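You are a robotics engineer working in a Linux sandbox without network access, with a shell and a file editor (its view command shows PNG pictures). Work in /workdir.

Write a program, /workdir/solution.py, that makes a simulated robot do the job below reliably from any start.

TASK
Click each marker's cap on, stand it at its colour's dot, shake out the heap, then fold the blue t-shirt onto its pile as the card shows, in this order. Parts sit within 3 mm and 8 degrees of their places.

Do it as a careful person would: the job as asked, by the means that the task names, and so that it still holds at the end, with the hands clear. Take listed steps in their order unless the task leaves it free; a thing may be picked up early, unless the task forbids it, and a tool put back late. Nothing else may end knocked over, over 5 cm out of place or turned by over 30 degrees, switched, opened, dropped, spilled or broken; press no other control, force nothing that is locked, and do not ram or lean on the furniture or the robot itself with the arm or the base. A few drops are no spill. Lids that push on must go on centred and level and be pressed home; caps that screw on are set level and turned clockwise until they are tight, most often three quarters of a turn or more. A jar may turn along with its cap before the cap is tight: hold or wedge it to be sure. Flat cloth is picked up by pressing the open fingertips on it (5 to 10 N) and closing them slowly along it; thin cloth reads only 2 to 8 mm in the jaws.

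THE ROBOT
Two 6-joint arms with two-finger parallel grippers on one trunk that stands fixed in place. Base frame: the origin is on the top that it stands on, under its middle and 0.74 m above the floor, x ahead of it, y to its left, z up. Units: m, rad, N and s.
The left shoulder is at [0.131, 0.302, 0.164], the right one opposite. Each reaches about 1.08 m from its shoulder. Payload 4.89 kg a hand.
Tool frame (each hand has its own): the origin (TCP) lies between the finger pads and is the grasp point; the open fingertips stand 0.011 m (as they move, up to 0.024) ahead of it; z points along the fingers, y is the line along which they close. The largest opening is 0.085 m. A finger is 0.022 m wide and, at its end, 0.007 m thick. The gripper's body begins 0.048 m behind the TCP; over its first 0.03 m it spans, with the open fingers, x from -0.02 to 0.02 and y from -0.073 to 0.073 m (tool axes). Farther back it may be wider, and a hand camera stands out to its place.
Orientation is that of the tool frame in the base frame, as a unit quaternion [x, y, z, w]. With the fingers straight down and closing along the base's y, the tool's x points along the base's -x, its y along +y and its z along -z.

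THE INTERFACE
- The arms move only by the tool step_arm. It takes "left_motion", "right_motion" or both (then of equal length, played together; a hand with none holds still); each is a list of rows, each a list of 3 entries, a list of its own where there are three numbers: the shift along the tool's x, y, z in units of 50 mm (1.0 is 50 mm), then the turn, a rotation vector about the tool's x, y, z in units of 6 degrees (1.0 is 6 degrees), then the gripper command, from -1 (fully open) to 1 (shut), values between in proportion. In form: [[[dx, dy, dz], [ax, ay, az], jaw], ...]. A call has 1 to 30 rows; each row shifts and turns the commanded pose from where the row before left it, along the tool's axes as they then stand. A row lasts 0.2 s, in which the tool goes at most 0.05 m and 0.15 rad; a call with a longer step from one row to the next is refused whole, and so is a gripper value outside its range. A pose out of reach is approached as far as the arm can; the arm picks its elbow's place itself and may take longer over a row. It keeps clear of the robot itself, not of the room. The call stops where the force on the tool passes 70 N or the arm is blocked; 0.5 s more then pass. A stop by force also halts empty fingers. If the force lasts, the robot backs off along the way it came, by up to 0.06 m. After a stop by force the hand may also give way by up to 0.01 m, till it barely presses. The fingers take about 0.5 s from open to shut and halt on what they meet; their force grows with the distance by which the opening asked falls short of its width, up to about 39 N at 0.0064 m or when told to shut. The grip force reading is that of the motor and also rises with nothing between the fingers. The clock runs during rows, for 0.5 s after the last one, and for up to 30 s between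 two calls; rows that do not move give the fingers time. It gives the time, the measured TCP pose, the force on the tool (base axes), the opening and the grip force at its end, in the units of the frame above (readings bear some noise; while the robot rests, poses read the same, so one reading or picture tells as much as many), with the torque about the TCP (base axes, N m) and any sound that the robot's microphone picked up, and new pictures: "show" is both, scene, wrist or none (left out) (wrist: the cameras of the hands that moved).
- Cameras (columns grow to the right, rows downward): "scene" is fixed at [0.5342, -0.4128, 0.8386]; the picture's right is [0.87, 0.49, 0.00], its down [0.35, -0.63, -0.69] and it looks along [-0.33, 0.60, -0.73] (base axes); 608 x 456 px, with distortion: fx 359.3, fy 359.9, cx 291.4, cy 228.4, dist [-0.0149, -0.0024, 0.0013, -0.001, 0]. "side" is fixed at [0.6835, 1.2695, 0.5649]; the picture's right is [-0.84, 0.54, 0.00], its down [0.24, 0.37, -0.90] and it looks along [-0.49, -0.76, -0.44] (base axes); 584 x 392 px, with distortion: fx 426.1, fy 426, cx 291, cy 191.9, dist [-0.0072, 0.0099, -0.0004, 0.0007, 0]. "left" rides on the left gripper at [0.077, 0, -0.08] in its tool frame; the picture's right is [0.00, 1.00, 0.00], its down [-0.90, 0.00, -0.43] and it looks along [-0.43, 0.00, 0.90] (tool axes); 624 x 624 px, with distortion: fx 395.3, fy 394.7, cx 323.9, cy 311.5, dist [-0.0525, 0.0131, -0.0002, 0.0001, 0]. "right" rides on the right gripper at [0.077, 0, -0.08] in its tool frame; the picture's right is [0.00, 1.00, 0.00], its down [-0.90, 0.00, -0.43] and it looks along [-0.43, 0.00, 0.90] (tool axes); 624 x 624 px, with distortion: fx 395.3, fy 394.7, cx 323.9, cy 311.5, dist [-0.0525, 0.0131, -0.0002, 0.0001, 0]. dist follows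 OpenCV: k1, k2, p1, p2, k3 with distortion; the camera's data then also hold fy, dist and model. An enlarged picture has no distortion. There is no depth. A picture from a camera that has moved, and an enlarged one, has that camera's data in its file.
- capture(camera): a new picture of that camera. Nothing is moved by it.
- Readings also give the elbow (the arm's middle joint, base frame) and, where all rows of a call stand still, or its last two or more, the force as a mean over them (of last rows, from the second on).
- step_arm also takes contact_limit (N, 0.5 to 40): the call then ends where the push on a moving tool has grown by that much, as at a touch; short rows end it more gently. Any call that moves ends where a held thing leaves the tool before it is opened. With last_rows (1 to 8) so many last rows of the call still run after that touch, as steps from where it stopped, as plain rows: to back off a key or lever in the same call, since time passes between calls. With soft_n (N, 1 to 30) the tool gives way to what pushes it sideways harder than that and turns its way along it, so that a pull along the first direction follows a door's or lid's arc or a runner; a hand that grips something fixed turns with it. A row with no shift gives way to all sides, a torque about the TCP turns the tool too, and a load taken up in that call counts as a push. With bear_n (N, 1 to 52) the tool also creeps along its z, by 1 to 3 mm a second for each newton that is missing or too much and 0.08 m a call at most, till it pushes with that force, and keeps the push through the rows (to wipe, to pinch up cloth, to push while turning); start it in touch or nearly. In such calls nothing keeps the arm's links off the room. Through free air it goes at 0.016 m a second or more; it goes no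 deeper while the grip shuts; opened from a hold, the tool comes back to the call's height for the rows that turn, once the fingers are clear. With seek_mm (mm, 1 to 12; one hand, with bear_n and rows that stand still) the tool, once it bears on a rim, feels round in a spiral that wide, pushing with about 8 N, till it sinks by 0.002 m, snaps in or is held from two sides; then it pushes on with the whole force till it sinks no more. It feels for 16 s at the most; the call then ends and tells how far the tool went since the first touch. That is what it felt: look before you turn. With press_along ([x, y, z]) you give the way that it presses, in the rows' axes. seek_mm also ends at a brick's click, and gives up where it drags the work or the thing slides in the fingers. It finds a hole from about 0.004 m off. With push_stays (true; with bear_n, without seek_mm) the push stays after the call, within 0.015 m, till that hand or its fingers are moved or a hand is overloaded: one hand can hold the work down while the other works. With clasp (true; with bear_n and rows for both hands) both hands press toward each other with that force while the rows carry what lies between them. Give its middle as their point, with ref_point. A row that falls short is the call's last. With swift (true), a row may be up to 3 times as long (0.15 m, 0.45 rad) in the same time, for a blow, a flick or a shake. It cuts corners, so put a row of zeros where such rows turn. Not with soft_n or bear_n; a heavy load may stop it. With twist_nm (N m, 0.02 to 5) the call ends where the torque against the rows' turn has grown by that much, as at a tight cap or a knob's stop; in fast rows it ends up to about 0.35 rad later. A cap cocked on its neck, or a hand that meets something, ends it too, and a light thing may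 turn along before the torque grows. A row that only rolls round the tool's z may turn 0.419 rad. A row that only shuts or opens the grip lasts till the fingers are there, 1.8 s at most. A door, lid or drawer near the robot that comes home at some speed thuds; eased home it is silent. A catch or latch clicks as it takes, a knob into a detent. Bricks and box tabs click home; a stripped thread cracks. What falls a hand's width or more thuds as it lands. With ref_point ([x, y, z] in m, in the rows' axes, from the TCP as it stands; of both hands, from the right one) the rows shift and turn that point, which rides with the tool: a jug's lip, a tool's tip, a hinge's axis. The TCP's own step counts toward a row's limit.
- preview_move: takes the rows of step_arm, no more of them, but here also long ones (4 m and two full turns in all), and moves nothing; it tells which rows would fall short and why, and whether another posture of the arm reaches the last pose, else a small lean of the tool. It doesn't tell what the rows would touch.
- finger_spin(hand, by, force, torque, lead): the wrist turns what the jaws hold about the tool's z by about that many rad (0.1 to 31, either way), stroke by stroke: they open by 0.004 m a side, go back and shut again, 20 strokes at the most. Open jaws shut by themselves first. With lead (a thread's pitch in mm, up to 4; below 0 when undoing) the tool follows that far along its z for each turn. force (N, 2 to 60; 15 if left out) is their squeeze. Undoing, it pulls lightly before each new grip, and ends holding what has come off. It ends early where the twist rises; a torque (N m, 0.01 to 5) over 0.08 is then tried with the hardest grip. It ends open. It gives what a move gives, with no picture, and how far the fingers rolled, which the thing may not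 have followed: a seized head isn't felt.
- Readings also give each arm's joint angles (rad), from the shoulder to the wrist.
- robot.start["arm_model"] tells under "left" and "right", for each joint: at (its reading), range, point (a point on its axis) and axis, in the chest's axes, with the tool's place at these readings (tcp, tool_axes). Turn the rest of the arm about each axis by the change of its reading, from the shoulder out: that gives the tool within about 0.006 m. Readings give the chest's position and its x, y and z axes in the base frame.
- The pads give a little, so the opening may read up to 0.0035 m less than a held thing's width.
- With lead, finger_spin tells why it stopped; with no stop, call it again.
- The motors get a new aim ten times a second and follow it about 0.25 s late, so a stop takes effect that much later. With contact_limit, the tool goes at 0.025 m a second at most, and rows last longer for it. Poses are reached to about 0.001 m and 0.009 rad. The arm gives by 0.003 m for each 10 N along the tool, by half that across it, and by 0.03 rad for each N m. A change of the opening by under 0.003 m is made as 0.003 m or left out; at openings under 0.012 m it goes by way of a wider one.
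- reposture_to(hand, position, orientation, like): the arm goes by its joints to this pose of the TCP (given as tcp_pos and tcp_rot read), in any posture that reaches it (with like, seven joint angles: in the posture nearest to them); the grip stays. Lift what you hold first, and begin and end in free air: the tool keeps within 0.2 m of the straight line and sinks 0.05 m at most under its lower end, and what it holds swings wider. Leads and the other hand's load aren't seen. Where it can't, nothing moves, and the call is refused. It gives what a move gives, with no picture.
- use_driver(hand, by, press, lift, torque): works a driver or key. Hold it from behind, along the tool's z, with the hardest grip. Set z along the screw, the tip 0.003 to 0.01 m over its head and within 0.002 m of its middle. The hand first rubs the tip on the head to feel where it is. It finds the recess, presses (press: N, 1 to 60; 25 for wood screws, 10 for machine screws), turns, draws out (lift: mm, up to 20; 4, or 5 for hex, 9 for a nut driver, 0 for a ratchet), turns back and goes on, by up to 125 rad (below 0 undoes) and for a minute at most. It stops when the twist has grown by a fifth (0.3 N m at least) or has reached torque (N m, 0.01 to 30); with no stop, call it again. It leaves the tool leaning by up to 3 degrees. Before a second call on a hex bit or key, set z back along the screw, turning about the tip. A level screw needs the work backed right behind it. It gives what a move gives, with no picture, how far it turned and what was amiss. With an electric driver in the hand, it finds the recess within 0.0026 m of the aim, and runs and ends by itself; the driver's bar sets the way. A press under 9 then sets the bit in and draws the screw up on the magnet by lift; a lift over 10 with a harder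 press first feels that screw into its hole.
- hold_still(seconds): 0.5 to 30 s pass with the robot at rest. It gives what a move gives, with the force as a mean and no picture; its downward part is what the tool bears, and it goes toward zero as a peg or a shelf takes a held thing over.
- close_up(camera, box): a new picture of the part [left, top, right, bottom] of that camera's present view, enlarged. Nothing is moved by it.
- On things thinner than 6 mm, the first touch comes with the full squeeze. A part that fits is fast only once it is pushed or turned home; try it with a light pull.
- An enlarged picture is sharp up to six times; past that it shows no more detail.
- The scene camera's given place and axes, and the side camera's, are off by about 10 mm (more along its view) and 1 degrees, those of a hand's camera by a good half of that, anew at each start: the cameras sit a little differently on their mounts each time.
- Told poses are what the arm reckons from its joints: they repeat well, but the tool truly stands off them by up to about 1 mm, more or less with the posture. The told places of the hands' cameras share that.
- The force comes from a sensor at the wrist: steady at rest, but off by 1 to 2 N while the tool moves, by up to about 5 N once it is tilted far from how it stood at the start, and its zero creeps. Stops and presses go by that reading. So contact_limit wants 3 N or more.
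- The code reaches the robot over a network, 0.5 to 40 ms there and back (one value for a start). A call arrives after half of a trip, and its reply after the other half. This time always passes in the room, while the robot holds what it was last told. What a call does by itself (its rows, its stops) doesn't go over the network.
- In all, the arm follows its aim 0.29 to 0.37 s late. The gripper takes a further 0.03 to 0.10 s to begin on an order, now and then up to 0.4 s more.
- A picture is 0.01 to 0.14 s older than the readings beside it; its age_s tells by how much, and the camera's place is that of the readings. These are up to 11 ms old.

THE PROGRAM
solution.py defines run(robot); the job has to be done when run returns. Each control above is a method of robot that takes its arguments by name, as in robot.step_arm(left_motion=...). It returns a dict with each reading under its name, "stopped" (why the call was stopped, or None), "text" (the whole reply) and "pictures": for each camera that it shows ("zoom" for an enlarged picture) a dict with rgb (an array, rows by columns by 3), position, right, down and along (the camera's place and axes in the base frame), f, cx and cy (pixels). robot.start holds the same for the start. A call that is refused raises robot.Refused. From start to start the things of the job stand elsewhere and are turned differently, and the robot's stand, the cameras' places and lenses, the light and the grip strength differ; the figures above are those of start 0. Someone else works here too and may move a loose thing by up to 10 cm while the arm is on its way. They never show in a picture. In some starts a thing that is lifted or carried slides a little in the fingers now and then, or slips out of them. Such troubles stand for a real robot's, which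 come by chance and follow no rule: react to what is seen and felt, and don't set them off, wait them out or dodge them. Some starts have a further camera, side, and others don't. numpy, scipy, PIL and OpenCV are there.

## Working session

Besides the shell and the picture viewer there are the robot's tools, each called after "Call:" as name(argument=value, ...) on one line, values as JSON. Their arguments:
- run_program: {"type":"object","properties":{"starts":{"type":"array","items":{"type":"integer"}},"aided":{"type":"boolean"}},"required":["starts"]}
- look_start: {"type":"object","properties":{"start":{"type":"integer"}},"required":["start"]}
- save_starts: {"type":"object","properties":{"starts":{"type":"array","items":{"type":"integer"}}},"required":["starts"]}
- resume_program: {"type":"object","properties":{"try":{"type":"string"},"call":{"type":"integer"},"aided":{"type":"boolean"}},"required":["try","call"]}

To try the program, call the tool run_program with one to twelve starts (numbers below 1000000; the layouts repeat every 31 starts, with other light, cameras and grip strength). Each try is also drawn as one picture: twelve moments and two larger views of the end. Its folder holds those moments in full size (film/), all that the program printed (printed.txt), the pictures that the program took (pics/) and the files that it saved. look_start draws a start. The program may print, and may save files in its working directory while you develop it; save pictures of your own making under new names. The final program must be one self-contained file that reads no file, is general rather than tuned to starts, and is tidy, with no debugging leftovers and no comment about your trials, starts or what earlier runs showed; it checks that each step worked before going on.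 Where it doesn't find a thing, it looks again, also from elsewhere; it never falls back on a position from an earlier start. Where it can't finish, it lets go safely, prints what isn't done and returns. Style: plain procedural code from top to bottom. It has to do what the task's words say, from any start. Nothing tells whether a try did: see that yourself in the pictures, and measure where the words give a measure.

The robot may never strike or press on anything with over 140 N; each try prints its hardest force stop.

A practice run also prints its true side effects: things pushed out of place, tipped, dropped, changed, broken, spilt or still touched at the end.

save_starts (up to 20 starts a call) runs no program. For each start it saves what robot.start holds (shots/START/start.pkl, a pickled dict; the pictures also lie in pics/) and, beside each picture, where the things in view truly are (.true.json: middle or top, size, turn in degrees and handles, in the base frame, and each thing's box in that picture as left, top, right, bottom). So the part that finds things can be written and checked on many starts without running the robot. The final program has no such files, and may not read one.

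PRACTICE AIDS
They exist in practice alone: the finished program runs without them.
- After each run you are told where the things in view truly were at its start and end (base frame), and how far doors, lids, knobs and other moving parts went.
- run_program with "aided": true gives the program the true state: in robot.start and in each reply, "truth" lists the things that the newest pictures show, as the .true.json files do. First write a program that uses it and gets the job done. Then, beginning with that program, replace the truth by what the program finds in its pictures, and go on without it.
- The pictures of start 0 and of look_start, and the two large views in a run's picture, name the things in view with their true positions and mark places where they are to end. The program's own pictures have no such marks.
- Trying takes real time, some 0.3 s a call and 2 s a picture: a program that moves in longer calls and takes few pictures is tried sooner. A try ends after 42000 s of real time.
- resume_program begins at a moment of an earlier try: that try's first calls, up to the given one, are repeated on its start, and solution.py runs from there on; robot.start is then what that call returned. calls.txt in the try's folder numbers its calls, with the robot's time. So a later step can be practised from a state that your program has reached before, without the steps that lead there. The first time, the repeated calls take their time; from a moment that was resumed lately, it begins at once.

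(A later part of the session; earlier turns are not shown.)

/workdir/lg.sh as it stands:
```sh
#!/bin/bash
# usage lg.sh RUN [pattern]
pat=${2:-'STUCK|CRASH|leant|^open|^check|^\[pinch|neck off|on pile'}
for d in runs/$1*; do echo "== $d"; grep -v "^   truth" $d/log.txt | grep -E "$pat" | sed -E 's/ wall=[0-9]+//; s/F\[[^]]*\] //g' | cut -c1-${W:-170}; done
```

```bash
cd /workdir && ./lg.sh 069 | cut -c1-220 | head -150
```

```text
== runs/069_start0
[pinch l[277.  -0.] cost 1] t=50.9 | l [-0.036, 0.932, -0.011] w0.0060 | r [0.421, -0.061, 0.28] w0.0851
[pinch r[25. 15.] cost 3] t=89.2 | l [0.259, 0.676, 0.143] w0.0037 | r [0.512, 0.335, 0.028] w0.0016
open [0.139 0.271 1.548] [0.347 0.34  1.815] 0.55 print 18.6 | 1 89 0.94 | -1 130 0.67
[pinch r[109.  30.] l[234.   0.] cost 31] t=149.4 | l [0.409, 0.611, 0.026] w0.0037 | r [0.319, 0.296, 0.028] w0.0000
[pinch r[109.  30.] l[234.   0.] cost 31] t=156.2 | l [0.409, 0.611, 0.027] w0.0032 | r [0.315, 0.296, 0.026] w0.0023
open [0.353 0.339 1.788] [0.347 0.34  1.815] 0.92 print 0.0 | -1 102 1.00 | 1 101 0.90
[pinch r[102.  30.] l[317.  45.] cost 49] t=188.3 | l [0.027, 0.613, 0.026] w0.0023 | r [0.176, 0.318, 0.027] w0.0021
check -1 [0.356 0.34  1.781] 0.76 0.96 -0.006 0.017
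[pinch r[102.  15.] l[ 67. -15.] cost 2] t=221.1 | l [0.506, 0.718, 0.028] w0.0037 | r [0.501, 0.394, 0.028] w0.0021
check 1 [0.361 0.334 1.805] 0.88 0.99 -0.001 0.012
[pinch r[149.  15.] l[238.  15.] cost 8] t=260.0 | l [0.445, 0.362, 0.028] w0.0044 | r [0.269, 0.33, 0.028] w0.0055
neck off [-0.01  -0.004] 94.42261741800989 0.4525894993900987 -0.0006691390040155826 {'right': np.float64(-0.08846809156298387), 'left': np.float64(0.08958495711026708)}
[pinch l[184.  -0.] r[  5. -15.] cost 4] t=320.5 | l [0.278, 0.088, 0.081] w0.0080 | r [0.427, 0.103, 0.08] w0.0064
on pile [-0.131  0.107 -0.113  0.111] 21.28
== runs/069_start11
[pinch l[259.   0.] cost 1] t=42.2 | l [-0.022, 1.067, -0.012] w0.0024 | r [0.42, 0.04, 0.28] w0.0852
[pinch r[152.  30.] cost 41] t=70.6 | l [0.259, 0.776, 0.231] w0.0024 | r [0.363, 0.401, 0.029] w0.0019
open [0.152 0.347 1.699] [0.349 0.38  1.85 ] 0.47 print 0.0 | -1 131 0.52 | 1 99 0.65
[pinch r[119.  46.] l[84. 45.] cost 77] t=120.0 | l [0.365, 0.718, 0.026] w0.0000 | r [0.313, 0.399, 0.027] w0.0012
[pinch r[119.  46.] l[84. 45.] cost 77] t=126.7 | l [0.36, 0.715, 0.028] w0.0000 | r [0.313, 0.4, 0.027] w0.0012
[pinch r[119.  46.] l[84. 45.] cost 77] t=143.4 | l [0.357, 0.723, 0.026] w0.0012 | r [0.313, 0.4, 0.027] w0.0012
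open [0.545 0.063 2.224] [0.349 0.38  1.85 ] 0.46 print 0.0 | -1 278 0.57 | 1 79 0.56
STUCK the arms have no room for a move with the shirt ['job', 'fold_shirt', 'lay_open', 'shake_out', 'pinch', 'plan', 'plan']
open [0.545 0.062 2.224] [0.349 0.38  1.85 ] 0.46 print 0.0 | -1 278 0.57 | 1 81 0.58
STUCK the arms find no free way ['job', 'fold_shirt', 'lay_open', 'shake_out', 'pinch', 'approach']
open [0.545 0.063 2.224] [0.349 0.38  1.85 ] 0.46 print 0.0 | -1 277 0.57 | 1 80 0.56
STUCK the arms have no room for a move with the shirt ['job', 'fold_shirt', 'lay_open', 'shake_out', 'pinch', 'plan', 'plan']
== runs/069_start15
[pinch l[279.  -0.] cost 1] t=50.7 | l [-0.016, 0.938, -0.01] w0.0045 | r [0.421, -0.06, 0.281] w0.0852
[pinch r[18. 15.] cost 3] t=85.6 | l [0.256, 0.677, 0.143] w0.0036 | r [0.475, 0.313, 0.028] w0.0021
open [0.17  0.257 1.653] [0.347 0.34  1.815] 0.58 print 20.1 | 1 96 1.00 | -1 298 0.49
[pinch r[96. 30.] l[240.  -0.] cost 19] t=146.3 | l [0.402, 0.62, 0.026] w0.0021 | r [0.337, 0.296, 0.027] w0.0015
open [0.354 0.332 1.779] [0.347 0.34  1.815] 0.94 print 0.0 | -1 100 0.94 | 1 102 0.98
[pinch r[102.  30.] l[317.  45.] cost 51] t=178.6 | l [0.032, 0.609, 0.026] w0.0021 | r [0.173, 0.317, 0.028] w0.0021
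check -1 [0.348 0.331 1.748] 0.75 0.95 -0.005 0.021
[pinch r[100.  15.] l[65. -0.] cost 4] t=210.8 | l [0.508, 0.709, 0.027] w0.0027 | r [0.5, 0.381, 0.028] w0.0036
check 1 [0.35  0.327 1.768] 0.82 0.99 -0.001 0.016
[pinch r[146.  15.] l[236.  15.] cost 9] t=252.2 | l [0.431, 0.353, 0.029] w0.0039 | r [0.271, 0.323, 0.029] w0.0057
neck off [-0.01  -0.009] 94.08969037381591 0.45296526143601445 0.0025876684876266864 {'right': np.float64(-0.07534549694421624), 'left': np.float64(0.08614742645277158)}
[pinch l[184.   0.] r[  4. -14.] cost 5] t=310.4 | l [0.278, 0.091, 0.083] w0.0084 | r [0.428, 0.101, 0.082] w0.0075
on pile [-0.114  0.123 -0.107  0.121] 19.36
== runs/069_start19
[pinch l[270.  -0.] cost 1] t=47.5 | l [-0.01, 1.033, -0.01] w0.0056 | r [0.42, 0.04, 0.28] w0.0851
[pinch r[243. -15.] cost 54] t=78.0 | l [0.257, 0.775, 0.211] w0.0024 | r [0.399, 0.438, 0.027] w0.0028
STUCK the arms have no room for a move with the shirt ['job', 'fold_shirt', 'lay_open', 'shake_out', 'plan', 'plan']
open [0.724 0.559 2.808] [0.349 0.38  1.85 ] 0.25 print 0.0 | -1 160 0.51 | 1 134 0.46
STUCK the arms find no free way ['job', 'fold_shirt', 'lay_open', 'shake_out', 'pinch', 'approach']
open [0.724 0.559 2.805] [0.349 0.38  1.85 ] 0.25 print 0.0 | -1 160 0.51 | 1 134 0.46
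STUCK the arms find no free way ['job', 'fold_shirt', 'lay_open', 'shake_out', 'pinch', 'approach']
== runs/069_start2
[pinch l[264.  -0.] cost 1] t=45.7 | l [0.028, 1.016, -0.01] w0.0030 | r [0.471, -0.01, 0.28] w0.0851
[pinch r[220. -15.] cost 4] t=78.5 | l [0.308, 0.726, 0.168] w0.0022 | r [0.483, 0.36, 0.029] w0.0022
open [0.173 0.296 1.273] [0.398 0.33  1.85 ] 0.46 print 17.9 | 1 100 0.62 | -1 134 0.54
STUCK the arms have no room for a move with the shirt ['job', 'fold_shirt', 'lay_open', 'shake_out', 'pinch', 'plan', 'plan']
open [0.176 0.295 1.278] [0.398 0.33  1.85 ] 0.44 print 17.9 | 1 100 0.63 | -1 134 0.56
STUCK the arms have no room for a move with the shirt ['job', 'fold_shirt', 'lay_open', 'shake_out', 'pinch', 'plan', 'plan']
open [0.22  0.288 1.616] [0.398 0.33  1.85 ] 0.45 print 17.8 | 1 100 0.65 | -1 134 0.54
[pinch r[100.  15.] l[245.  15.] cost 21] t=168.5 | l [0.43, 0.68, 0.028] w0.0019 | r [0.374, 0.354, 0.028] w0.0044
open [0.363 0.278 1.673] [0.398 0.33  1.85 ] 0.56 print 0.0 | -1 102 0.71 | 1 95 0.83
[pinch r[102.  15.] l[297.  45.] cost 39] t=203.2 | l [0.072, 0.6, 0.026] w0.0000 | r [0.225, 0.305, 0.029] w0.0019
[pinch r[102.  15.] l[297.  45.] cost 39] t=215.7 | l [0.074, 0.602, 0.027] w0.0000 | r [0.225, 0.305, 0.029] w0.0019
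[pinch r[102.  15.] l[297.  45.] cost 39] t=228.2 | l [0.077, 0.605, 0.027] w0.0015 | r [0.225, 0.305, 0.029] w0.0019
open [0.362 0.292 1.699] [0.398 0.33  1.85 ] 0.56 print 0.0 | -1 101 0.70 | 1 95 0.83
[pinch r[101.  15.] l[316.  45.] cost 35] t=264.4 | l [0.055, 0.607, 0.027] w0.0019 | r [0.225, 0.311, 0.029] w0.0019
open [0.398 0.316 1.789] [0.398 0.33  1.85 ] 0.80 print 0.0 | -1 103 0.94 | 1 105 0.94
[pinch r[102.  15.] l[298.  45.] cost 29] t=299.1 | l [0.078, 0.595, 0.027] w0.0000 | r [0.234, 0.307, 0.028] w0.0019
[pinch r[102.  15.] l[297.  45.] cost 29] t=311.1 | l [0.081, 0.597, 0.026] w0.0015 | r [0.234, 0.307, 0.028] w0.0019
STUCK the shirt slipped out of the fingers ['job', 'fold_shirt', 'fold_side', 'lay', 'follow']
== runs/069_start21
[pinch l[282.   0.] cost 1] t=51.3 | l [-0.015, 0.83, -0.01] w0.0056 | r [0.42, -0.16, 0.28] w0.0852
[pinch r[20. 15.] cost 1] t=85.8 | l [0.27, 0.645, 0.143] w0.0032 | r [0.509, 0.317, 0.027] w0.0016
open [0.174 0.273 1.667] [0.345 0.27  1.745] 0.42 print 20.5 | 1 95 0.87 | -1 60 0.74
[pinch r[115.  30.] l[240.  -1.] cost 25] t=146.8 | l [0.403, 0.645, 0.027] w0.0016 | r [0.334, 0.326, 0.026] w0.0028
open [0.32  0.232 1.611] [0.345 0.27  1.745] 0.77 print 0.0 | -1 93 0.94 | 1 94 0.81
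[pinch r[92. 15.] l[307.  58.] cost 35] t=182.6 | l [0.049, 0.565, 0.024] w0.0016 | r [0.174, 0.252, 0.027] w0.0028
check -1 [0.314 0.226 1.55 ] 0.50 0.69 -0.012 0.073
STUCK the shirt's edge isn't where it should be ['job', 'fold_shirt', 'fold_side', 'cuff_hold', 'edge_at']
== runs/069_start22
[pinch l[268.   0.] cost 1] t=48.3 | l [-0.082, 1.052, -0.01] w0.0044 | r [0.421, 0.04, 0.28] w0.0852
[pinch r[17. 15.] cost 38] t=92.6 | l [0.259, 0.778, 0.172] w0.0028 | r [0.448, 0.429, 0.028] w0.0020
open [0.184 0.32  1.7  ] [0.349 0.39  1.85 ] 0.52 print 16.6 | 1 100 0.90 | -1 135 0.56
[pinch r[121.  31.] l[245.  15.] cost 53] t=149.2 | l [0.383, 0.695, 0.028] w0.0016 | r [0.343, 0.372, 0.027] w0.0028
open [0.304 0.378 1.73 ] [0.349 0.39  1.85 ] 0.80 print 0.0 | -1 248 0.73 | 1 99 0.95
[pinch r[99. 15.] l[244.  15.] cost 41] t=186.1 | l [0.501, 0.759, 0.027] w0.0016 | r [0.462, 0.43, 0.027] w0.0000
[pinch r[99. 15.] l[244.  15.] cost 41] t=193.4 | l [0.501, 0.759, 0.027] w0.0016 | r [0.457, 0.428, 0.028] w0.0032
open [0.342 0.371 1.76 ] [0.349 0.39  1.85 ] 0.84 print 19.2 | 1 101 1.00 | -1 101 0.78
[pinch r[101.  31.] l[246.  15.] cost 42] t=231.7 | l [0.507, 0.76, 0.028] w0.0048 | r [0.505, 0.418, 0.028] w0.0020
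open [0.343 0.399 1.862] [0.349 0.39  1.85 ] 0.61 print 0.0 | -1 103 0.59 | 1 108 0.70
[pinch r[109.  46.] l[254.  15.] cost 49] t=265.3 | l [0.496, 0.747, 0.028] w0.0016 | r [0.503, 0.465, 0.026] w0.0020
STUCK the shirt doesn't lie flat ['job', 'fold_shirt', 'lay_open']
== runs/069_start24
[pinch l[267.  -0.] cost 1] t=47.4 | l [-0.033, 1.001, -0.01] w0.0026 | r [0.47, -0.011, 0.28] w0.0851
[pinch r[217. -15.] cost 4] t=78.1 | l [0.307, 0.724, 0.191] w0.0026 | r [0.457, 0.365, 0.029] w0.0016
open [0.247 0.287 1.662] [0.398 0.33  1.85 ] 0.46 print 18.8 | 1 103 0.62 | -1 96 0.54
STUCK the arms have no room for a move with the shirt ['job', 'fold_shirt', 'lay_open', 'shake_out', 'pinch', 'plan', 'plan']
open [0.249 0.286 1.663] [0.398 0.33  1.85 ] 0.46 print 18.8 | 1 103 0.63 | -1 95 0.54
STUCK the arms have no room for a move with the shirt ['job', 'fold_shirt', 'lay_open', 'shake_out', 'pinch', 'plan', 'plan']
open [0.25  0.287 1.671] [0.398 0.33  1.85 ] 0.46 print 19.0 | 1 103 0.63 | -1 97 0.51
STUCK the arms have no room for a move with the shirt ['job', 'fold_shirt', 'lay_open', 'shake_out', 'pinch', 'plan', 'plan']
== runs/069_start25
[pinch l[261.  -0.] cost 1] t=52.2 | l [-0.021, 0.849, -0.01] w0.0049 | r [0.42, -0.16, 0.28] w0.0851
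[pinch r[15. 15.] cost 3] t=88.1 | l [0.256, 0.674, 0.155] w0.0023 | r [0.443, 0.276, 0.027] w0.0023
open [0.185 0.255 1.743] [0.345 0.27  1.745] 0.45 print 17.1 | 1 100 0.71 | -1 59 0.67
[pinch r[100.  30.] l[245.  -0.] cost 21] t=140.7 | l [0.382, 0.642, 0.026] w0.0016 | r [0.338, 0.311, 0.027] w0.0023
open [0.34  0.253 1.662] [0.345 0.27  1.745] 0.67 print 0.0 | -1 93 0.92 | 1 101 0.78
[pinch r[273. -15.] l[288.  45.] cost 38] t=183.9 | l [0.054, 0.572, 0.026] w0.0007 | r [0.168, 0.264, 0.027] w0.0020
[pinch r[273. -15.] l[288.  45.] cost 38] t=197.7 | l [0.057, 0.575, 0.027] w0.0020 | r [0.168, 0.264, 0.027] w0.0020
open [0.342 0.258 1.688] [0.345 0.27  1.745] 0.69 print 0.0 | -1 96 0.87 | 1 104 0.81
[pinch r[276. -15.] l[292.  45.] cost 35] t=244.3 | l [0.044, 0.583, 0.026] w0.0013 | r [0.177, 0.262, 0.027] w0.0020
open [0.34  0.263 1.688] [0.345 0.27  1.745] 0.71 print 0.0 | -1 96 0.89 | 1 103 0.83
[pinch r[276. -15.] l[311.  45.] cost 31] t=290.1 | l [0.039, 0.586, 0.026] w0.0016 | r [0.174, 0.262, 0.027] w0.0020
STUCK the shirt doesn't lie flat ['job', 'fold_shirt', 'lay_open']
== runs/069_start5
[pinch l[283.  -0.] cost 1] t=49.8 | l [-0.106, 0.919, -0.011] w0.0053 | r [0.42, -0.06, 0.28] w0.0853
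[pinch r[21. 16.] cost 3] t=86.0 | l [0.259, 0.675, 0.143] w0.0043 | r [0.501, 0.321, 0.028] w0.0025
open [0.133 0.266 1.505] [0.347 0.34  1.815] 0.57 print 18.2 | 1 86 1.00 | -1 225 0.53
[pinch r[106.  30.] l[231.  -1.] cost 39] t=146.3 | l [0.418, 0.596, 0.026] w0.0025 | r [0.305, 0.278, 0.028] w0.0000
[pinch r[106.  30.] l[231.  -1.] cost 39] t=158.8 | l [0.418, 0.596, 0.026] w0.0025 | r [0.3, 0.28, 0.026] w0.0019
open [0.353 0.331 1.782] [0.347 0.34  1.815] 0.95 print 0.0 | -1 102 0.98 | 1 101 0.90
[pinch r[102.  30.] l[317.  45.] cost 49] t=194.8 | l [0.03, 0.607, 0.026] w0.0000 | r [0.174, 0.316, 0.028] w0.0019
[pinch r[102.  30.] l[317.  45.] cost 49] t=202.7 | l [0.031, 0.61, 0.026] w0.0019 | r [0.174, 0.316, 0.028] w0.0019
check -1 [0.349 0.331 1.76 ] 0.80 0.94 -0.010 0.021
[pinch r[101.  15.] l[66.  0.] cost 4] t=234.7 | l [0.509, 0.711, 0.026] w0.0028 | r [0.5, 0.385, 0.028] w0.0019
check 1 [0.353 0.328 1.795] 0.80 0.98 -0.001 0.016
[pinch r[148.  30.] l[238.  15.] cost 11] t=278.1 | l [0.434, 0.354, 0.028] w0.0053 | r [0.27, 0.323, 0.028] w0.0059
neck off [-0.009 -0.008] 91.9738450120118 0.45106420762258126 -0.0009191336038815953 {'right': np.float64(-0.08381605131791178), 'left': np.float64(0.08750204935675199)}
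[pinch l[182.  -0.] r[  2. -14.] cost 4] t=336.5 | l [0.286, 0.093, 0.083] w0.0077 | r [0.436, 0.099, 0.082] w0.0068
on pile [-0.125  0.11  -0.111  0.109] 19.64
== runs/069_start7
[pinch l[277.  -0.] cost 1] t=52.0 | l [-0.01, 0.932, -0.01] w0.0052 | r [0.42, -0.06, 0.28] w0.0852
[pinch r[ 8. 15.] cost 3] t=90.3 | l [0.26, 0.672, 0.143] w0.0032 | r [0.489, 0.318, 0.028] w0.0020
open [0.16  0.251 1.612] [0.347 0.34  1.815] 0.56 print 18.6 | 1 93 0.97 | -1 240 0.51
[pinch r[93. 30.] l[238.  -0.] cost 21] t=143.1 | l [0.405, 0.607, 0.026] w0.0016 | r [0.33, 0.29, 0.028] w0.0020
open [0.357 0.331 1.773] [0.347 0.34  1.815] 0.95 print 0.0 | -1 101 0.92 | 1 101 0.83
[pinch r[101.  30.] l[317.  45.] cost 48] t=175.2 | l [0.037, 0.611, 0.026] w0.0016 | r [0.182, 0.319, 0.028] w0.0020
STUCK a move was stopped: stopped in row 19 (left hand): the held thing left the tool; the commanded pose is now the measured one ['job', 'fold_shirt', 'fold_side', 'lay'
open [0.366 0.329 1.804] [0.347 0.34  1.815] 0.60 print 0.0 | -1 251 0.71 | 1 101 0.86
[pinch r[281. -15.] l[246.  15.] cost 15] t=217.1 | l [0.506, 0.73, 0.028] w0.0020 | r [0.508, 0.383, 0.027] w0.0020
open [0.342 0.35  1.866] [0.347 0.34  1.815] 0.66 print 19.7 | 1 110 0.87 | -1 257 0.73
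[pinch r[290. -30.] l[255.  15.] cost 21] t=255.4 | l [0.487, 0.745, 0.028] w0.0024 | r [0.503, 0.418, 0.028] w0.0020
open [0.351 0.337 1.789] [0.347 0.34  1.815] 0.94 print 0.0 | -1 103 1.00 | 1 104 0.98
[pinch r[103.  30.] l[318.  46.] cost 48] t=295.4 | l [0.028, 0.611, 0.026] w0.0016 | r [0.183, 0.317, 0.028] w0.0016
check -1 [0.354 0.334 1.795] 0.86 0.96 -0.005 0.016
[pinch r[103.  15.] l[ 68. -15.] cost 3] t=327.9 | l [0.507, 0.711, 0.028] w0.0020 | r [0.507, 0.394, 0.028] w0.0020
check 1 [0.353 0.331 1.807] 0.88 0.99 -0.003 0.013
[pinch r[148.  30.] l[239.  15.] cost 11] t=366.6 | l [0.437, 0.36, 0.029] w0.0032 | r [0.27, 0.328, 0.028] w0.0028
neck off [-0.011  0.002] 93.43098861104059 0.44800718384872695 -0.002347331466652962 {'right': np.float64(-0.08306257526648048), 'left': np.float64(0.09016139434584036)}
[pinch l[183.  -0.] r[  3. -14.] cost 5] t=426.4 | l [0.281, 0.094, 0.081] w0.0076 | r [0.431, 0.103, 0.083] w0.0064
on pile [-0.109  0.135 -0.117  0.103] 19.52
```

```bash
cd /workdir && ./lg.sh 069_start8 | cut -c1-200; cat src/base.py src/kin.py
```

```text
== runs/069_start8
[pinch l[266.  -0.] cost 1] t=40.5 | l [-0.104, 1.053, -0.01] w0.0028 | r [0.42, 0.04, 0.28] w0.0851
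[pinch r[0. 1.] cost 48] t=75.8 | l [0.257, 0.776, 0.184] w0.0023 | r [0.406, 0.41, 0.027] w0.0023
open [0.219 0.308 1.823] [0.349 0.38  1.85 ] 0.51 print 18.0 | 1 105 0.73 | -1 305 0.54
[pinch r[105.  15.] l[250.  15.] cost 35] t=131.9 | l [0.379, 0.703, 0.028] w0.0016 | r [0.37, 0.386, 0.028] w0.0055
open [0.318 0.331 1.671] [0.349 0.38  1.85 ] 0.64 print 0.0 | -1 100 0.76 | 1 95 0.97
[pinch r[99. 31.] l[335.  30.] cost 63] t=171.4 | l [0.032, 0.641, 0.028] w0.0016 | r [0.174, 0.349, 0.028] w0.0023
open [0.321 0.347 1.7  ] [0.349 0.38  1.85 ] 0.66 print 0.0 | -1 101 0.86 | 1 96 0.87
[pinch r[101.  31.] l[337.  30.] cost 54] t=216.0 | l [0.013, 0.655, 0.028] w0.0016 | r [0.183, 0.348, 0.028] w0.0021
open [0.337 0.353 1.738] [0.349 0.38  1.85 ] 0.48 print 0.0 | -1 103 0.83 | 1 105 0.75
[pinch r[103.  30.] l[339.  30.] cost 56] t=256.4 | l [0.016, 0.654, 0.028] w0.0016 | r [0.186, 0.356, 0.027] w0.0023
STUCK the shirt doesn't lie flat ['job', 'fold_shirt', 'lay_open']
import itertools
import math
import numpy as np
import cv2
from scipy import ndimage
from scipy.optimize import least_squares
from scipy.spatial.transform import Rotation as Rot

HANDS = ("left", "right")
X, Y, Z = np.eye(3)
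DEG = math.pi / 180
OTHER = {"left": "right", "right": "left"}
OPEN = 0.085
ARM_BASE = np.array([0.06, -0.42, 0.164])
CAMERA = np.array([0.077, 0.0, -0.08])
COLOURS = ("red", "yellow", "green", "purple")
BLOCK_TOP = 0.049
S = {}


class Stuck(Exception):
    pass


def unit(v):
    v = np.asarray(v, float)
    return v / max(np.linalg.norm(v), 1e-12)


def vec(x, y, z):
    return np.array([x, y, z], float)


def at(p, z):
    return vec(p[0], p[1], z)


def flat(angle):
    return vec(math.cos(angle), math.sin(angle), 0)


def spin(axis, angle):
    return cv2.Rodrigues(unit(axis) * angle)[0]


def frame(z, y):
    z = unit(z)
    y = np.asarray(y, float)
    y = unit(y - z * (y @ z))
    return np.column_stack([np.cross(y, z), y, z])


def tool(heading=0.0, tilt=0.0):
    """Fingers leaning from straight down toward the heading (degrees); the camera rides on the heading's side."""
    return spin(Z, heading * DEG) @ spin(Y, -tilt * DEG) @ frame(-Z, -Y)


def begin(robot):
    S.update(robot=robot, last=robot.start, rods={}, laid={}, shift=np.zeros(3), jaw={h: -1.0 for h in HANDS}, mount={h: np.zeros(6) for h in HANDS},
             table=np.array([[-0.28, -0.53], [0.52, 0.95]]))
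    S["block moved"], S["pile moved"] = np.zeros((2, 3))


def call(name, **kw):
    reply = getattr(S["robot"], name)(**kw)
    if "left_tcp_pos" in reply:
        S["last"] = reply
    return reply


def pose(hand):
    r = S["last"]
    return np.array(r[hand + "_tcp_pos"], float), Rot.from_quat(r[hand + "_tcp_rot"]).as_matrix()


def opening(hand):
    return S["last"][hand + "_gripper_width"]


def force(hand):
    return np.array(S["last"][hand + "_contact_force"], float)


def jaw_of(width):
    return float(np.clip(1 - 2 * width / OPEN, -1, 1))


def tip_ahead(width):
    return float(np.interp(width, [0, 0.02, 0.04, 0.06, OPEN], [0.0235, 0.024, 0.022, 0.018, 0.010]))


def line(a, b, n):
    (p, R), (q, Q) = a[:2], b[:2]
    w = Rot.from_matrix(R.T @ Q).as_rotvec()
    return [(p + (q - p) * k / n, R @ Rot.from_rotvec(w * k / n).as_matrix(), *b[2:]) for k in range(1, n + 1)]


def rows_between(a, b, step, turn):
    return int(max(1, math.ceil(np.linalg.norm(b[0] - a[0]) / step), math.ceil(Rot.from_matrix(a[1].T @ b[1]).magnitude() / turn)))


def play(paths, **kw):
    count = max(len(p) for p in paths.values())
    rows = {}
    for hand, path in paths.items():
        path = list(path) + [path[-1]] * (count - len(path))
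        p, R = pose(hand)
        rows[hand] = []
        for q, Q, *width in path:
            if width:
                S["jaw"][hand] = jaw_of(width[0])
            rows[hand].append([(R.T @ (q - p) / 0.05).tolist(), (Rot.from_matrix(R.T @ Q).as_rotvec() / (6 * DEG)).tolist(), S["jaw"][hand]])
            p, R = q, Q
    for i in range(0, count, 30):
        reply = call("step_arm", **{h + "_motion": r[i:i + 30] for h, r in rows.items()}, **kw)
        if reply["stopped"] and "contact_limit" in kw:
            return reply
        if reply["stopped"]:
            raise Stuck("a move was stopped: " + reply["stopped"])
    if "out of reach" in reply["text"] and any(np.linalg.norm(pose(h)[0] - path[-1][0]) > 0.012 for h, path in paths.items()):
        raise Stuck("an arm fell short of its goal")
    return reply


def through(stops, step=0.048, turn=0.145):
    """Rows for both hands through a list of stops; each stop maps hands to (place, axes[, opening])."""
    hands = [h for h in HANDS if any(h in s for s in stops)]
    now = {h: pose(h) for h in hands}
    paths = {h: [] for h in hands}
    for stop in stops:
        goal = {h: (np.array(stop[h][0], float), *stop[h][1:]) if h in stop else now[h][:2] for h in hands}
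        n = max(rows_between(now[h], goal[h], stop.get("step", step), turn) for h in hands)
        for h in hands:
            paths[h] += line(now[h], goal[h], max(n, stop.get("rows", 1)))
        now = goal
    return paths


def go(*stops, step=0.048, turn=0.145, **kw):
    goal = {h: kw.pop(h) for h in HANDS if h in kw}
    return play(through(list(stops) or [goal], step, turn), **kw)


FIXED = np.array([[[0.085, -0.217, 0], [0.485, 0.213, 0.009]], [[0.083, -0.217, 0], [0.487, -0.206, 0.021]], [[0.083, 0.202, 0], [0.487, 0.213, 0.021]],
                  [[0.093, 0.023, 0], [0.161, 0.193, BLOCK_TOP]], [[0.22, -0.032, 0], [0.475, 0.19, 0.052]]])
# For each part of an arm, from the shoulder to the fingers: its count of spheres, their radius, and the radius that the robot itself keeps clear.
LINKS = np.array([(3, 0.074, 0.093), (8, 0.06, 0.072), (2, 0.064, 0.089), (10, 0.048, 0.05), (4, 0.046, 0.053), (2, 0.046, 0.053), (6, 0.044, 0.043),
                  (2, 0.028, 0.022), (2, 0.018, 0.018), (1, 0.012, 0.03)])
ARM_RADII, GUARD_RADII = np.repeat(LINKS[:, 1:], LINKS[:, 0].astype(int), axis=0).T
OWN_GUARDS = GUARD_RADII[:, None] + GUARD_RADII
GUARDS = OWN_GUARDS + 0.005
GUARDS[:29, [34, -1]] += 0.028
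GUARDS = np.maximum(GUARDS, GUARDS.T)


def dot(a, b):
    return (a * b).sum(-1, keepdims=True)


def arm(hand, p, R):
    """The arm's posture for tool poses: its last joint's angle, its margin to the joint limits, and the middles of spheres that cover it."""
    mirror = vec(1, 1 if hand == "right" else -1, 1)
    x, y, z, p = R[..., 0] * mirror, R[..., 1] * mirror, R[..., 2] * mirror, p * mirror
    wrist = p - 0.242 * z
    to_x, to_y = dot(wrist - ARM_BASE, X), dot(wrist - ARM_BASE, Y)
    swing = np.arctan2(to_y, to_x) - np.arcsin(np.minimum(1.0, 0.134 / np.hypot(to_x, to_y)))
    out, side = np.cos(swing) * X + np.sin(swing) * Y, np.cos(swing) * Y - np.sin(swing) * X
    link = np.cross(z, side)
    link = link / np.sqrt(dot(link, link) + 1e-12)
    knuckle = wrist - 0.1 * link
    far, high = dot(knuckle - ARM_BASE, out), dot(knuckle - ARM_BASE, Z)
    bend = np.arccos(np.clip((far ** 2 + high ** 2 - 0.425 ** 2 - 0.392 ** 2) / (2 * 0.425 * 0.392), -1, 1))
    lift = np.arctan2(far, high) - np.arctan2(0.392 * np.sin(bend), 0.425 + 0.392 * np.cos(bend))
    pitch = lift + bend + np.arctan2(dot(link, Z), dot(link, out))
    roll = np.arctan2(dot(x, np.cross(link, z)), -dot(x, link))
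    margins = [bend - 0.3, 2.8 - bend, lift + 1.6, pitch + 1.1, 4.7 - pitch, np.arccos(np.minimum(np.abs(dot(z, side)), 1)) - 0.3, 3.0 - np.abs(roll),
               swing + 2.85, np.hypot(to_x, to_y) - 0.15]
    upper = np.sin(lift) * out + np.cos(lift) * Z
    elbow = ARM_BASE + 0.425 * upper
    links = [(ARM_BASE + 0.065 * side, ARM_BASE + 0.143 * side), (ARM_BASE - 0.035 * upper + 0.149 * side, elbow + 0.01 * upper + 0.1 * side),
             (elbow - 0.01 * upper + 0.08 * side, elbow - 0.028 * upper + 0.16 * side), (elbow + 0.005 * side, knuckle - 0.13 * side), (knuckle - 0.135 * side, knuckle - 0.01 * side),
             (knuckle + 0.025 * link, knuckle + 0.068 * link), (wrist - 0.025 * z, wrist + 0.16 * z), (p + 0.04 * x - 0.10 * z, p + 0.08 * x - 0.095 * z),
             (p - 0.055 * y - 0.052 * z, p + 0.055 * y - 0.052 * z), (p, p)]
    middles = np.concatenate([np.linspace(a, b, int(n), axis=-2) for (a, b), n in zip(links, LINKS[:, 0])], axis=-2) * mirror
    return roll[..., 0] * mirror[1], np.min(margins, axis=0)[..., 0], middles


def hand_balls(p, R, width):
    """Spheres that cover the fingers, the gripper's body and its camera."""
    tip, half = tip_ahead(width), width / 2
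    finger = [(x * (0.011 - r), half + r, tip - back, r) for back, r in [(0.0036, 0.0036), (0.011, 0.004), (0.02, 0.006), (0.032, 0.008)] for x in (-1, 0, 1)]
    finger += [(0, half + 0.016, tip - 0.05, 0.014), (0, 0.04 + 0.3 * half, -0.055, 0.02), (0, 0.02, -0.07, 0.022)]
    balls = np.array(finger + [(x, -y, z, r) for x, y, z, r in finger] + [(0, 0, -0.11, 0.044), (0, 0, -0.16, 0.044), (0.08, 0, -0.09, 0.028), (0.05, 0, -0.10, 0.025)])
    return p[..., None, :] + balls[:, :3] @ np.swapaxes(R, -1, -2), balls[:, 3]


def boxes():
    placed = FIXED + S["shift"]
    placed[3] += S["block moved"]
    placed[4] += S["pile moved"]
    return placed


def clutter(centres, radii, but=(), tall=False):
    """How far these spheres keep from the table and from what is on it, or only from the tall things."""
    x, y, z = np.moveaxis(centres, -1, 0)
    outside = np.maximum(boxes()[:, 0] - centres[..., None, :], centres[..., None, :] - boxes()[:, 1])
    far = [(np.linalg.norm(np.maximum(outside, 0), axis=-1) + np.minimum(outside.max(-1), 0)).min(-1)]
    if not tall:
        far += [z + 0.04 * (y > S["table"][1, 1] + radii), np.hypot(x, y) - np.where(z < 0.14, 0.056, 0.03), np.hypot(x - ARM_BASE[0], np.abs(y) + ARM_BASE[1]) - 0.08]
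    for key, rod in S["rods"].items():
        if key not in but and (rod["kind"] == "standing" or not tall):
            reach = rod["length"] / 2 - 0.005
            along = np.clip(dot(centres - rod["centre"], rod["axis"]), -reach, reach + 0.03 * (rod["kind"] == "marker"))
            far.append(np.linalg.norm(centres - rod["centre"] - along * rod["axis"], axis=-1) - 0.01)
    return (np.min(far, axis=0) - radii).min(-1)


def apart(c, d, guards=GUARDS):
    """The gap between two sets of spheres; by default, those of the two arms."""
    squares = dot(c, c) + np.swapaxes(dot(d, d), -1, -2) - 2 * c @ np.swapaxes(d, -1, -2)
    return (np.sqrt(np.maximum(squares, 0)) - guards).min((-1, -2))


def gaps(margin, c):
    """How far an arm keeps from its limits, the walls, the table, the things on it, itself and the robot's fixed parts."""
    (x, y, z), r, (low, high) = np.moveaxis(c[..., :-1, :], -1, 0), ARM_RADII[:-1], S["table"]
    bases = np.hypot(np.hypot(x - ARM_BASE[0], np.abs(y) + ARM_BASE[1]), np.maximum(z - 0.18, 0)) - r - 0.072 - 0.034 * (np.arange(len(r)) == 34)
    around = np.min([x - low[0], y - low[1], z + 0.04 * (y > high[1] + r), np.hypot(x, y) - np.where(z - r / 2 < 0.12, 0.055, 0.028)], axis=0) - r
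    itself = apart(c[..., 26:, :], c[..., :11, :], OWN_GUARDS[26:, :11])
    return np.min([margin / 2, around.min(-1), bases[..., 20:].min(-1), clutter(c[..., :-1, :], r, tall=True), itself], axis=0)


def room(hand, p, R, other=None):
    _, margin, c = arm(hand, p, R)
    return np.minimum(gaps(margin, c), apart(c, arm(OTHER[hand], *(other or pose(OTHER[hand]))[:2])[2]))


def stacked(poses):
    return np.array([q[0] for q in poses]), np.array([q[1] for q in poses])


def sweep(hand, a, b, n):
    """n poses from a to b on a straight line; the tool rolls the way round that its last joint allows."""
    (p, R), (q, Q) = a[:2], b[:2]
    first, last = arm(hand, p, R)[0], arm(hand, q, Q)[0]
    lean = np.cross(R[:, 2], Q[:, 2])
    angle = math.atan2(np.linalg.norm(lean), R[:, 2] @ Q[:, 2])
    parts = np.arange(1, n + 1) / n
    poses = [(p + (q - p) * t, spin(lean, angle * t) @ R) for t in parts]
    rolls = first + (last - first) * parts - arm(hand, *stacked(poses))[0]
    return [(place, axes @ spin(Z, roll), *b[2:]) for (place, axes), roll in zip(poses, rolls)]


def route(hand, now, stops):
    """Rows from a pose through the stops, short enough for the tool's speed."""
    path = []
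    for stop in stops:
        n = rows_between(now, stop, 0.048, 0.14)
        while True:
            leg = sweep(hand, now, stop, n)
            if all(rows_between(a, b, 0.049, 0.148) == 1 for a, b in zip([now] + leg, leg)) or n > 90:
                break
            n += max(1, n // 4)
        path, now = path + leg, stop
    return path


def leeway(hand, poses, other):
    """For each pose, the room that the arm has and how far the hand keeps from the things on the table."""
    p, R = stacked(poses)
    return np.minimum(room(hand, p, R, other), clutter(*hand_balls(p, R, max(opening(hand), *poses[-1][2:], 0))))


def free_way(hand, start, goal, other, high):
    """Rows through free air between two poses: straight if there is room, else by ever wider detours. None if there is no way."""
    enough = min(0.015, max(leeway(hand, [start, goal], other).min(), 0) - 0.003)
    best, dice, (halfway, axes) = (enough - 0.008, None), np.random.default_rng(0), sweep(hand, start, goal[:2], 2)[0]
    for wide in [0, *np.linspace(0.04, 0.45, 150)]:
        level = high + dice.uniform(0, wide / 2)
        first, last = ([(at(p, level), R, *width)] * bool(p[2] < level - 0.002) for p, R, *width in (start[:2], goal))
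        place = halfway + wide * unit(dice.normal(size=3))
        middle = [(at(place, max(place[2], level)), spin(dice.normal(size=3), dice.uniform(0, 1.5 * wide)) @ axes)] * bool(wide)
        if wide and leeway(hand, middle, other)[0] < enough:
            continue
        path = route(hand, start, first + middle + last + [goal])
        best = max(best, (leeway(hand, path, other).min(), path), key=lambda b: b[0])
        if best[0] >= enough:
            break
    return best[1]


def travel(hand, p, R, *width, high=0.0):
    path = free_way(hand, pose(hand), (np.array(p, float), R, *width), pose(OTHER[hand]), high)
    if path is None:
        raise Stuck(f"the {hand} arm finds no free way")
    return play({hand: path})


def rest():
    return vec(0.42, -0.06, 0.28) + S["shift"], tool(130, 10)


def approach(goals):
    """The hands through free air to their poses: together if there is room, else one after the other."""
    paths = {h: route(h, pose(h), [g]) for h, g in goals.items()}
    if len(paths) == 2:
        count = max(len(p) for p in paths.values())
        paths = {h: p + p[-1:] * (count - len(p)) for h, p in paths.items()}
        if min(leeway(h, paths[h], stacked(paths[OTHER[h]])).min() for h in HANDS) > 0.01:
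            return play(paths)
    moves = sorted(goals.items(), key=lambda move: -min(room(move[0], *move[1][:2]), 0.03))
    for order in [moves, moves[::-1], [("right", rest())] + sorted(moves, key=lambda move: move[0])][:len(moves) * 2 - 1]:
        now, paths = {h: pose(h) for h in HANDS}, []
        for hand, goal in order:
            paths.append(room(hand, *goal[:2], now[OTHER[hand]]) > 0 and free_way(hand, now[hand], goal, now[OTHER[hand]], 0.08))
            now[hand] = goal
            if not paths[-1]:
                break
        else:
            return [play({hand: path}) for (hand, _), path in zip(order, paths)]
    raise Stuck("the arms find no free way")
```

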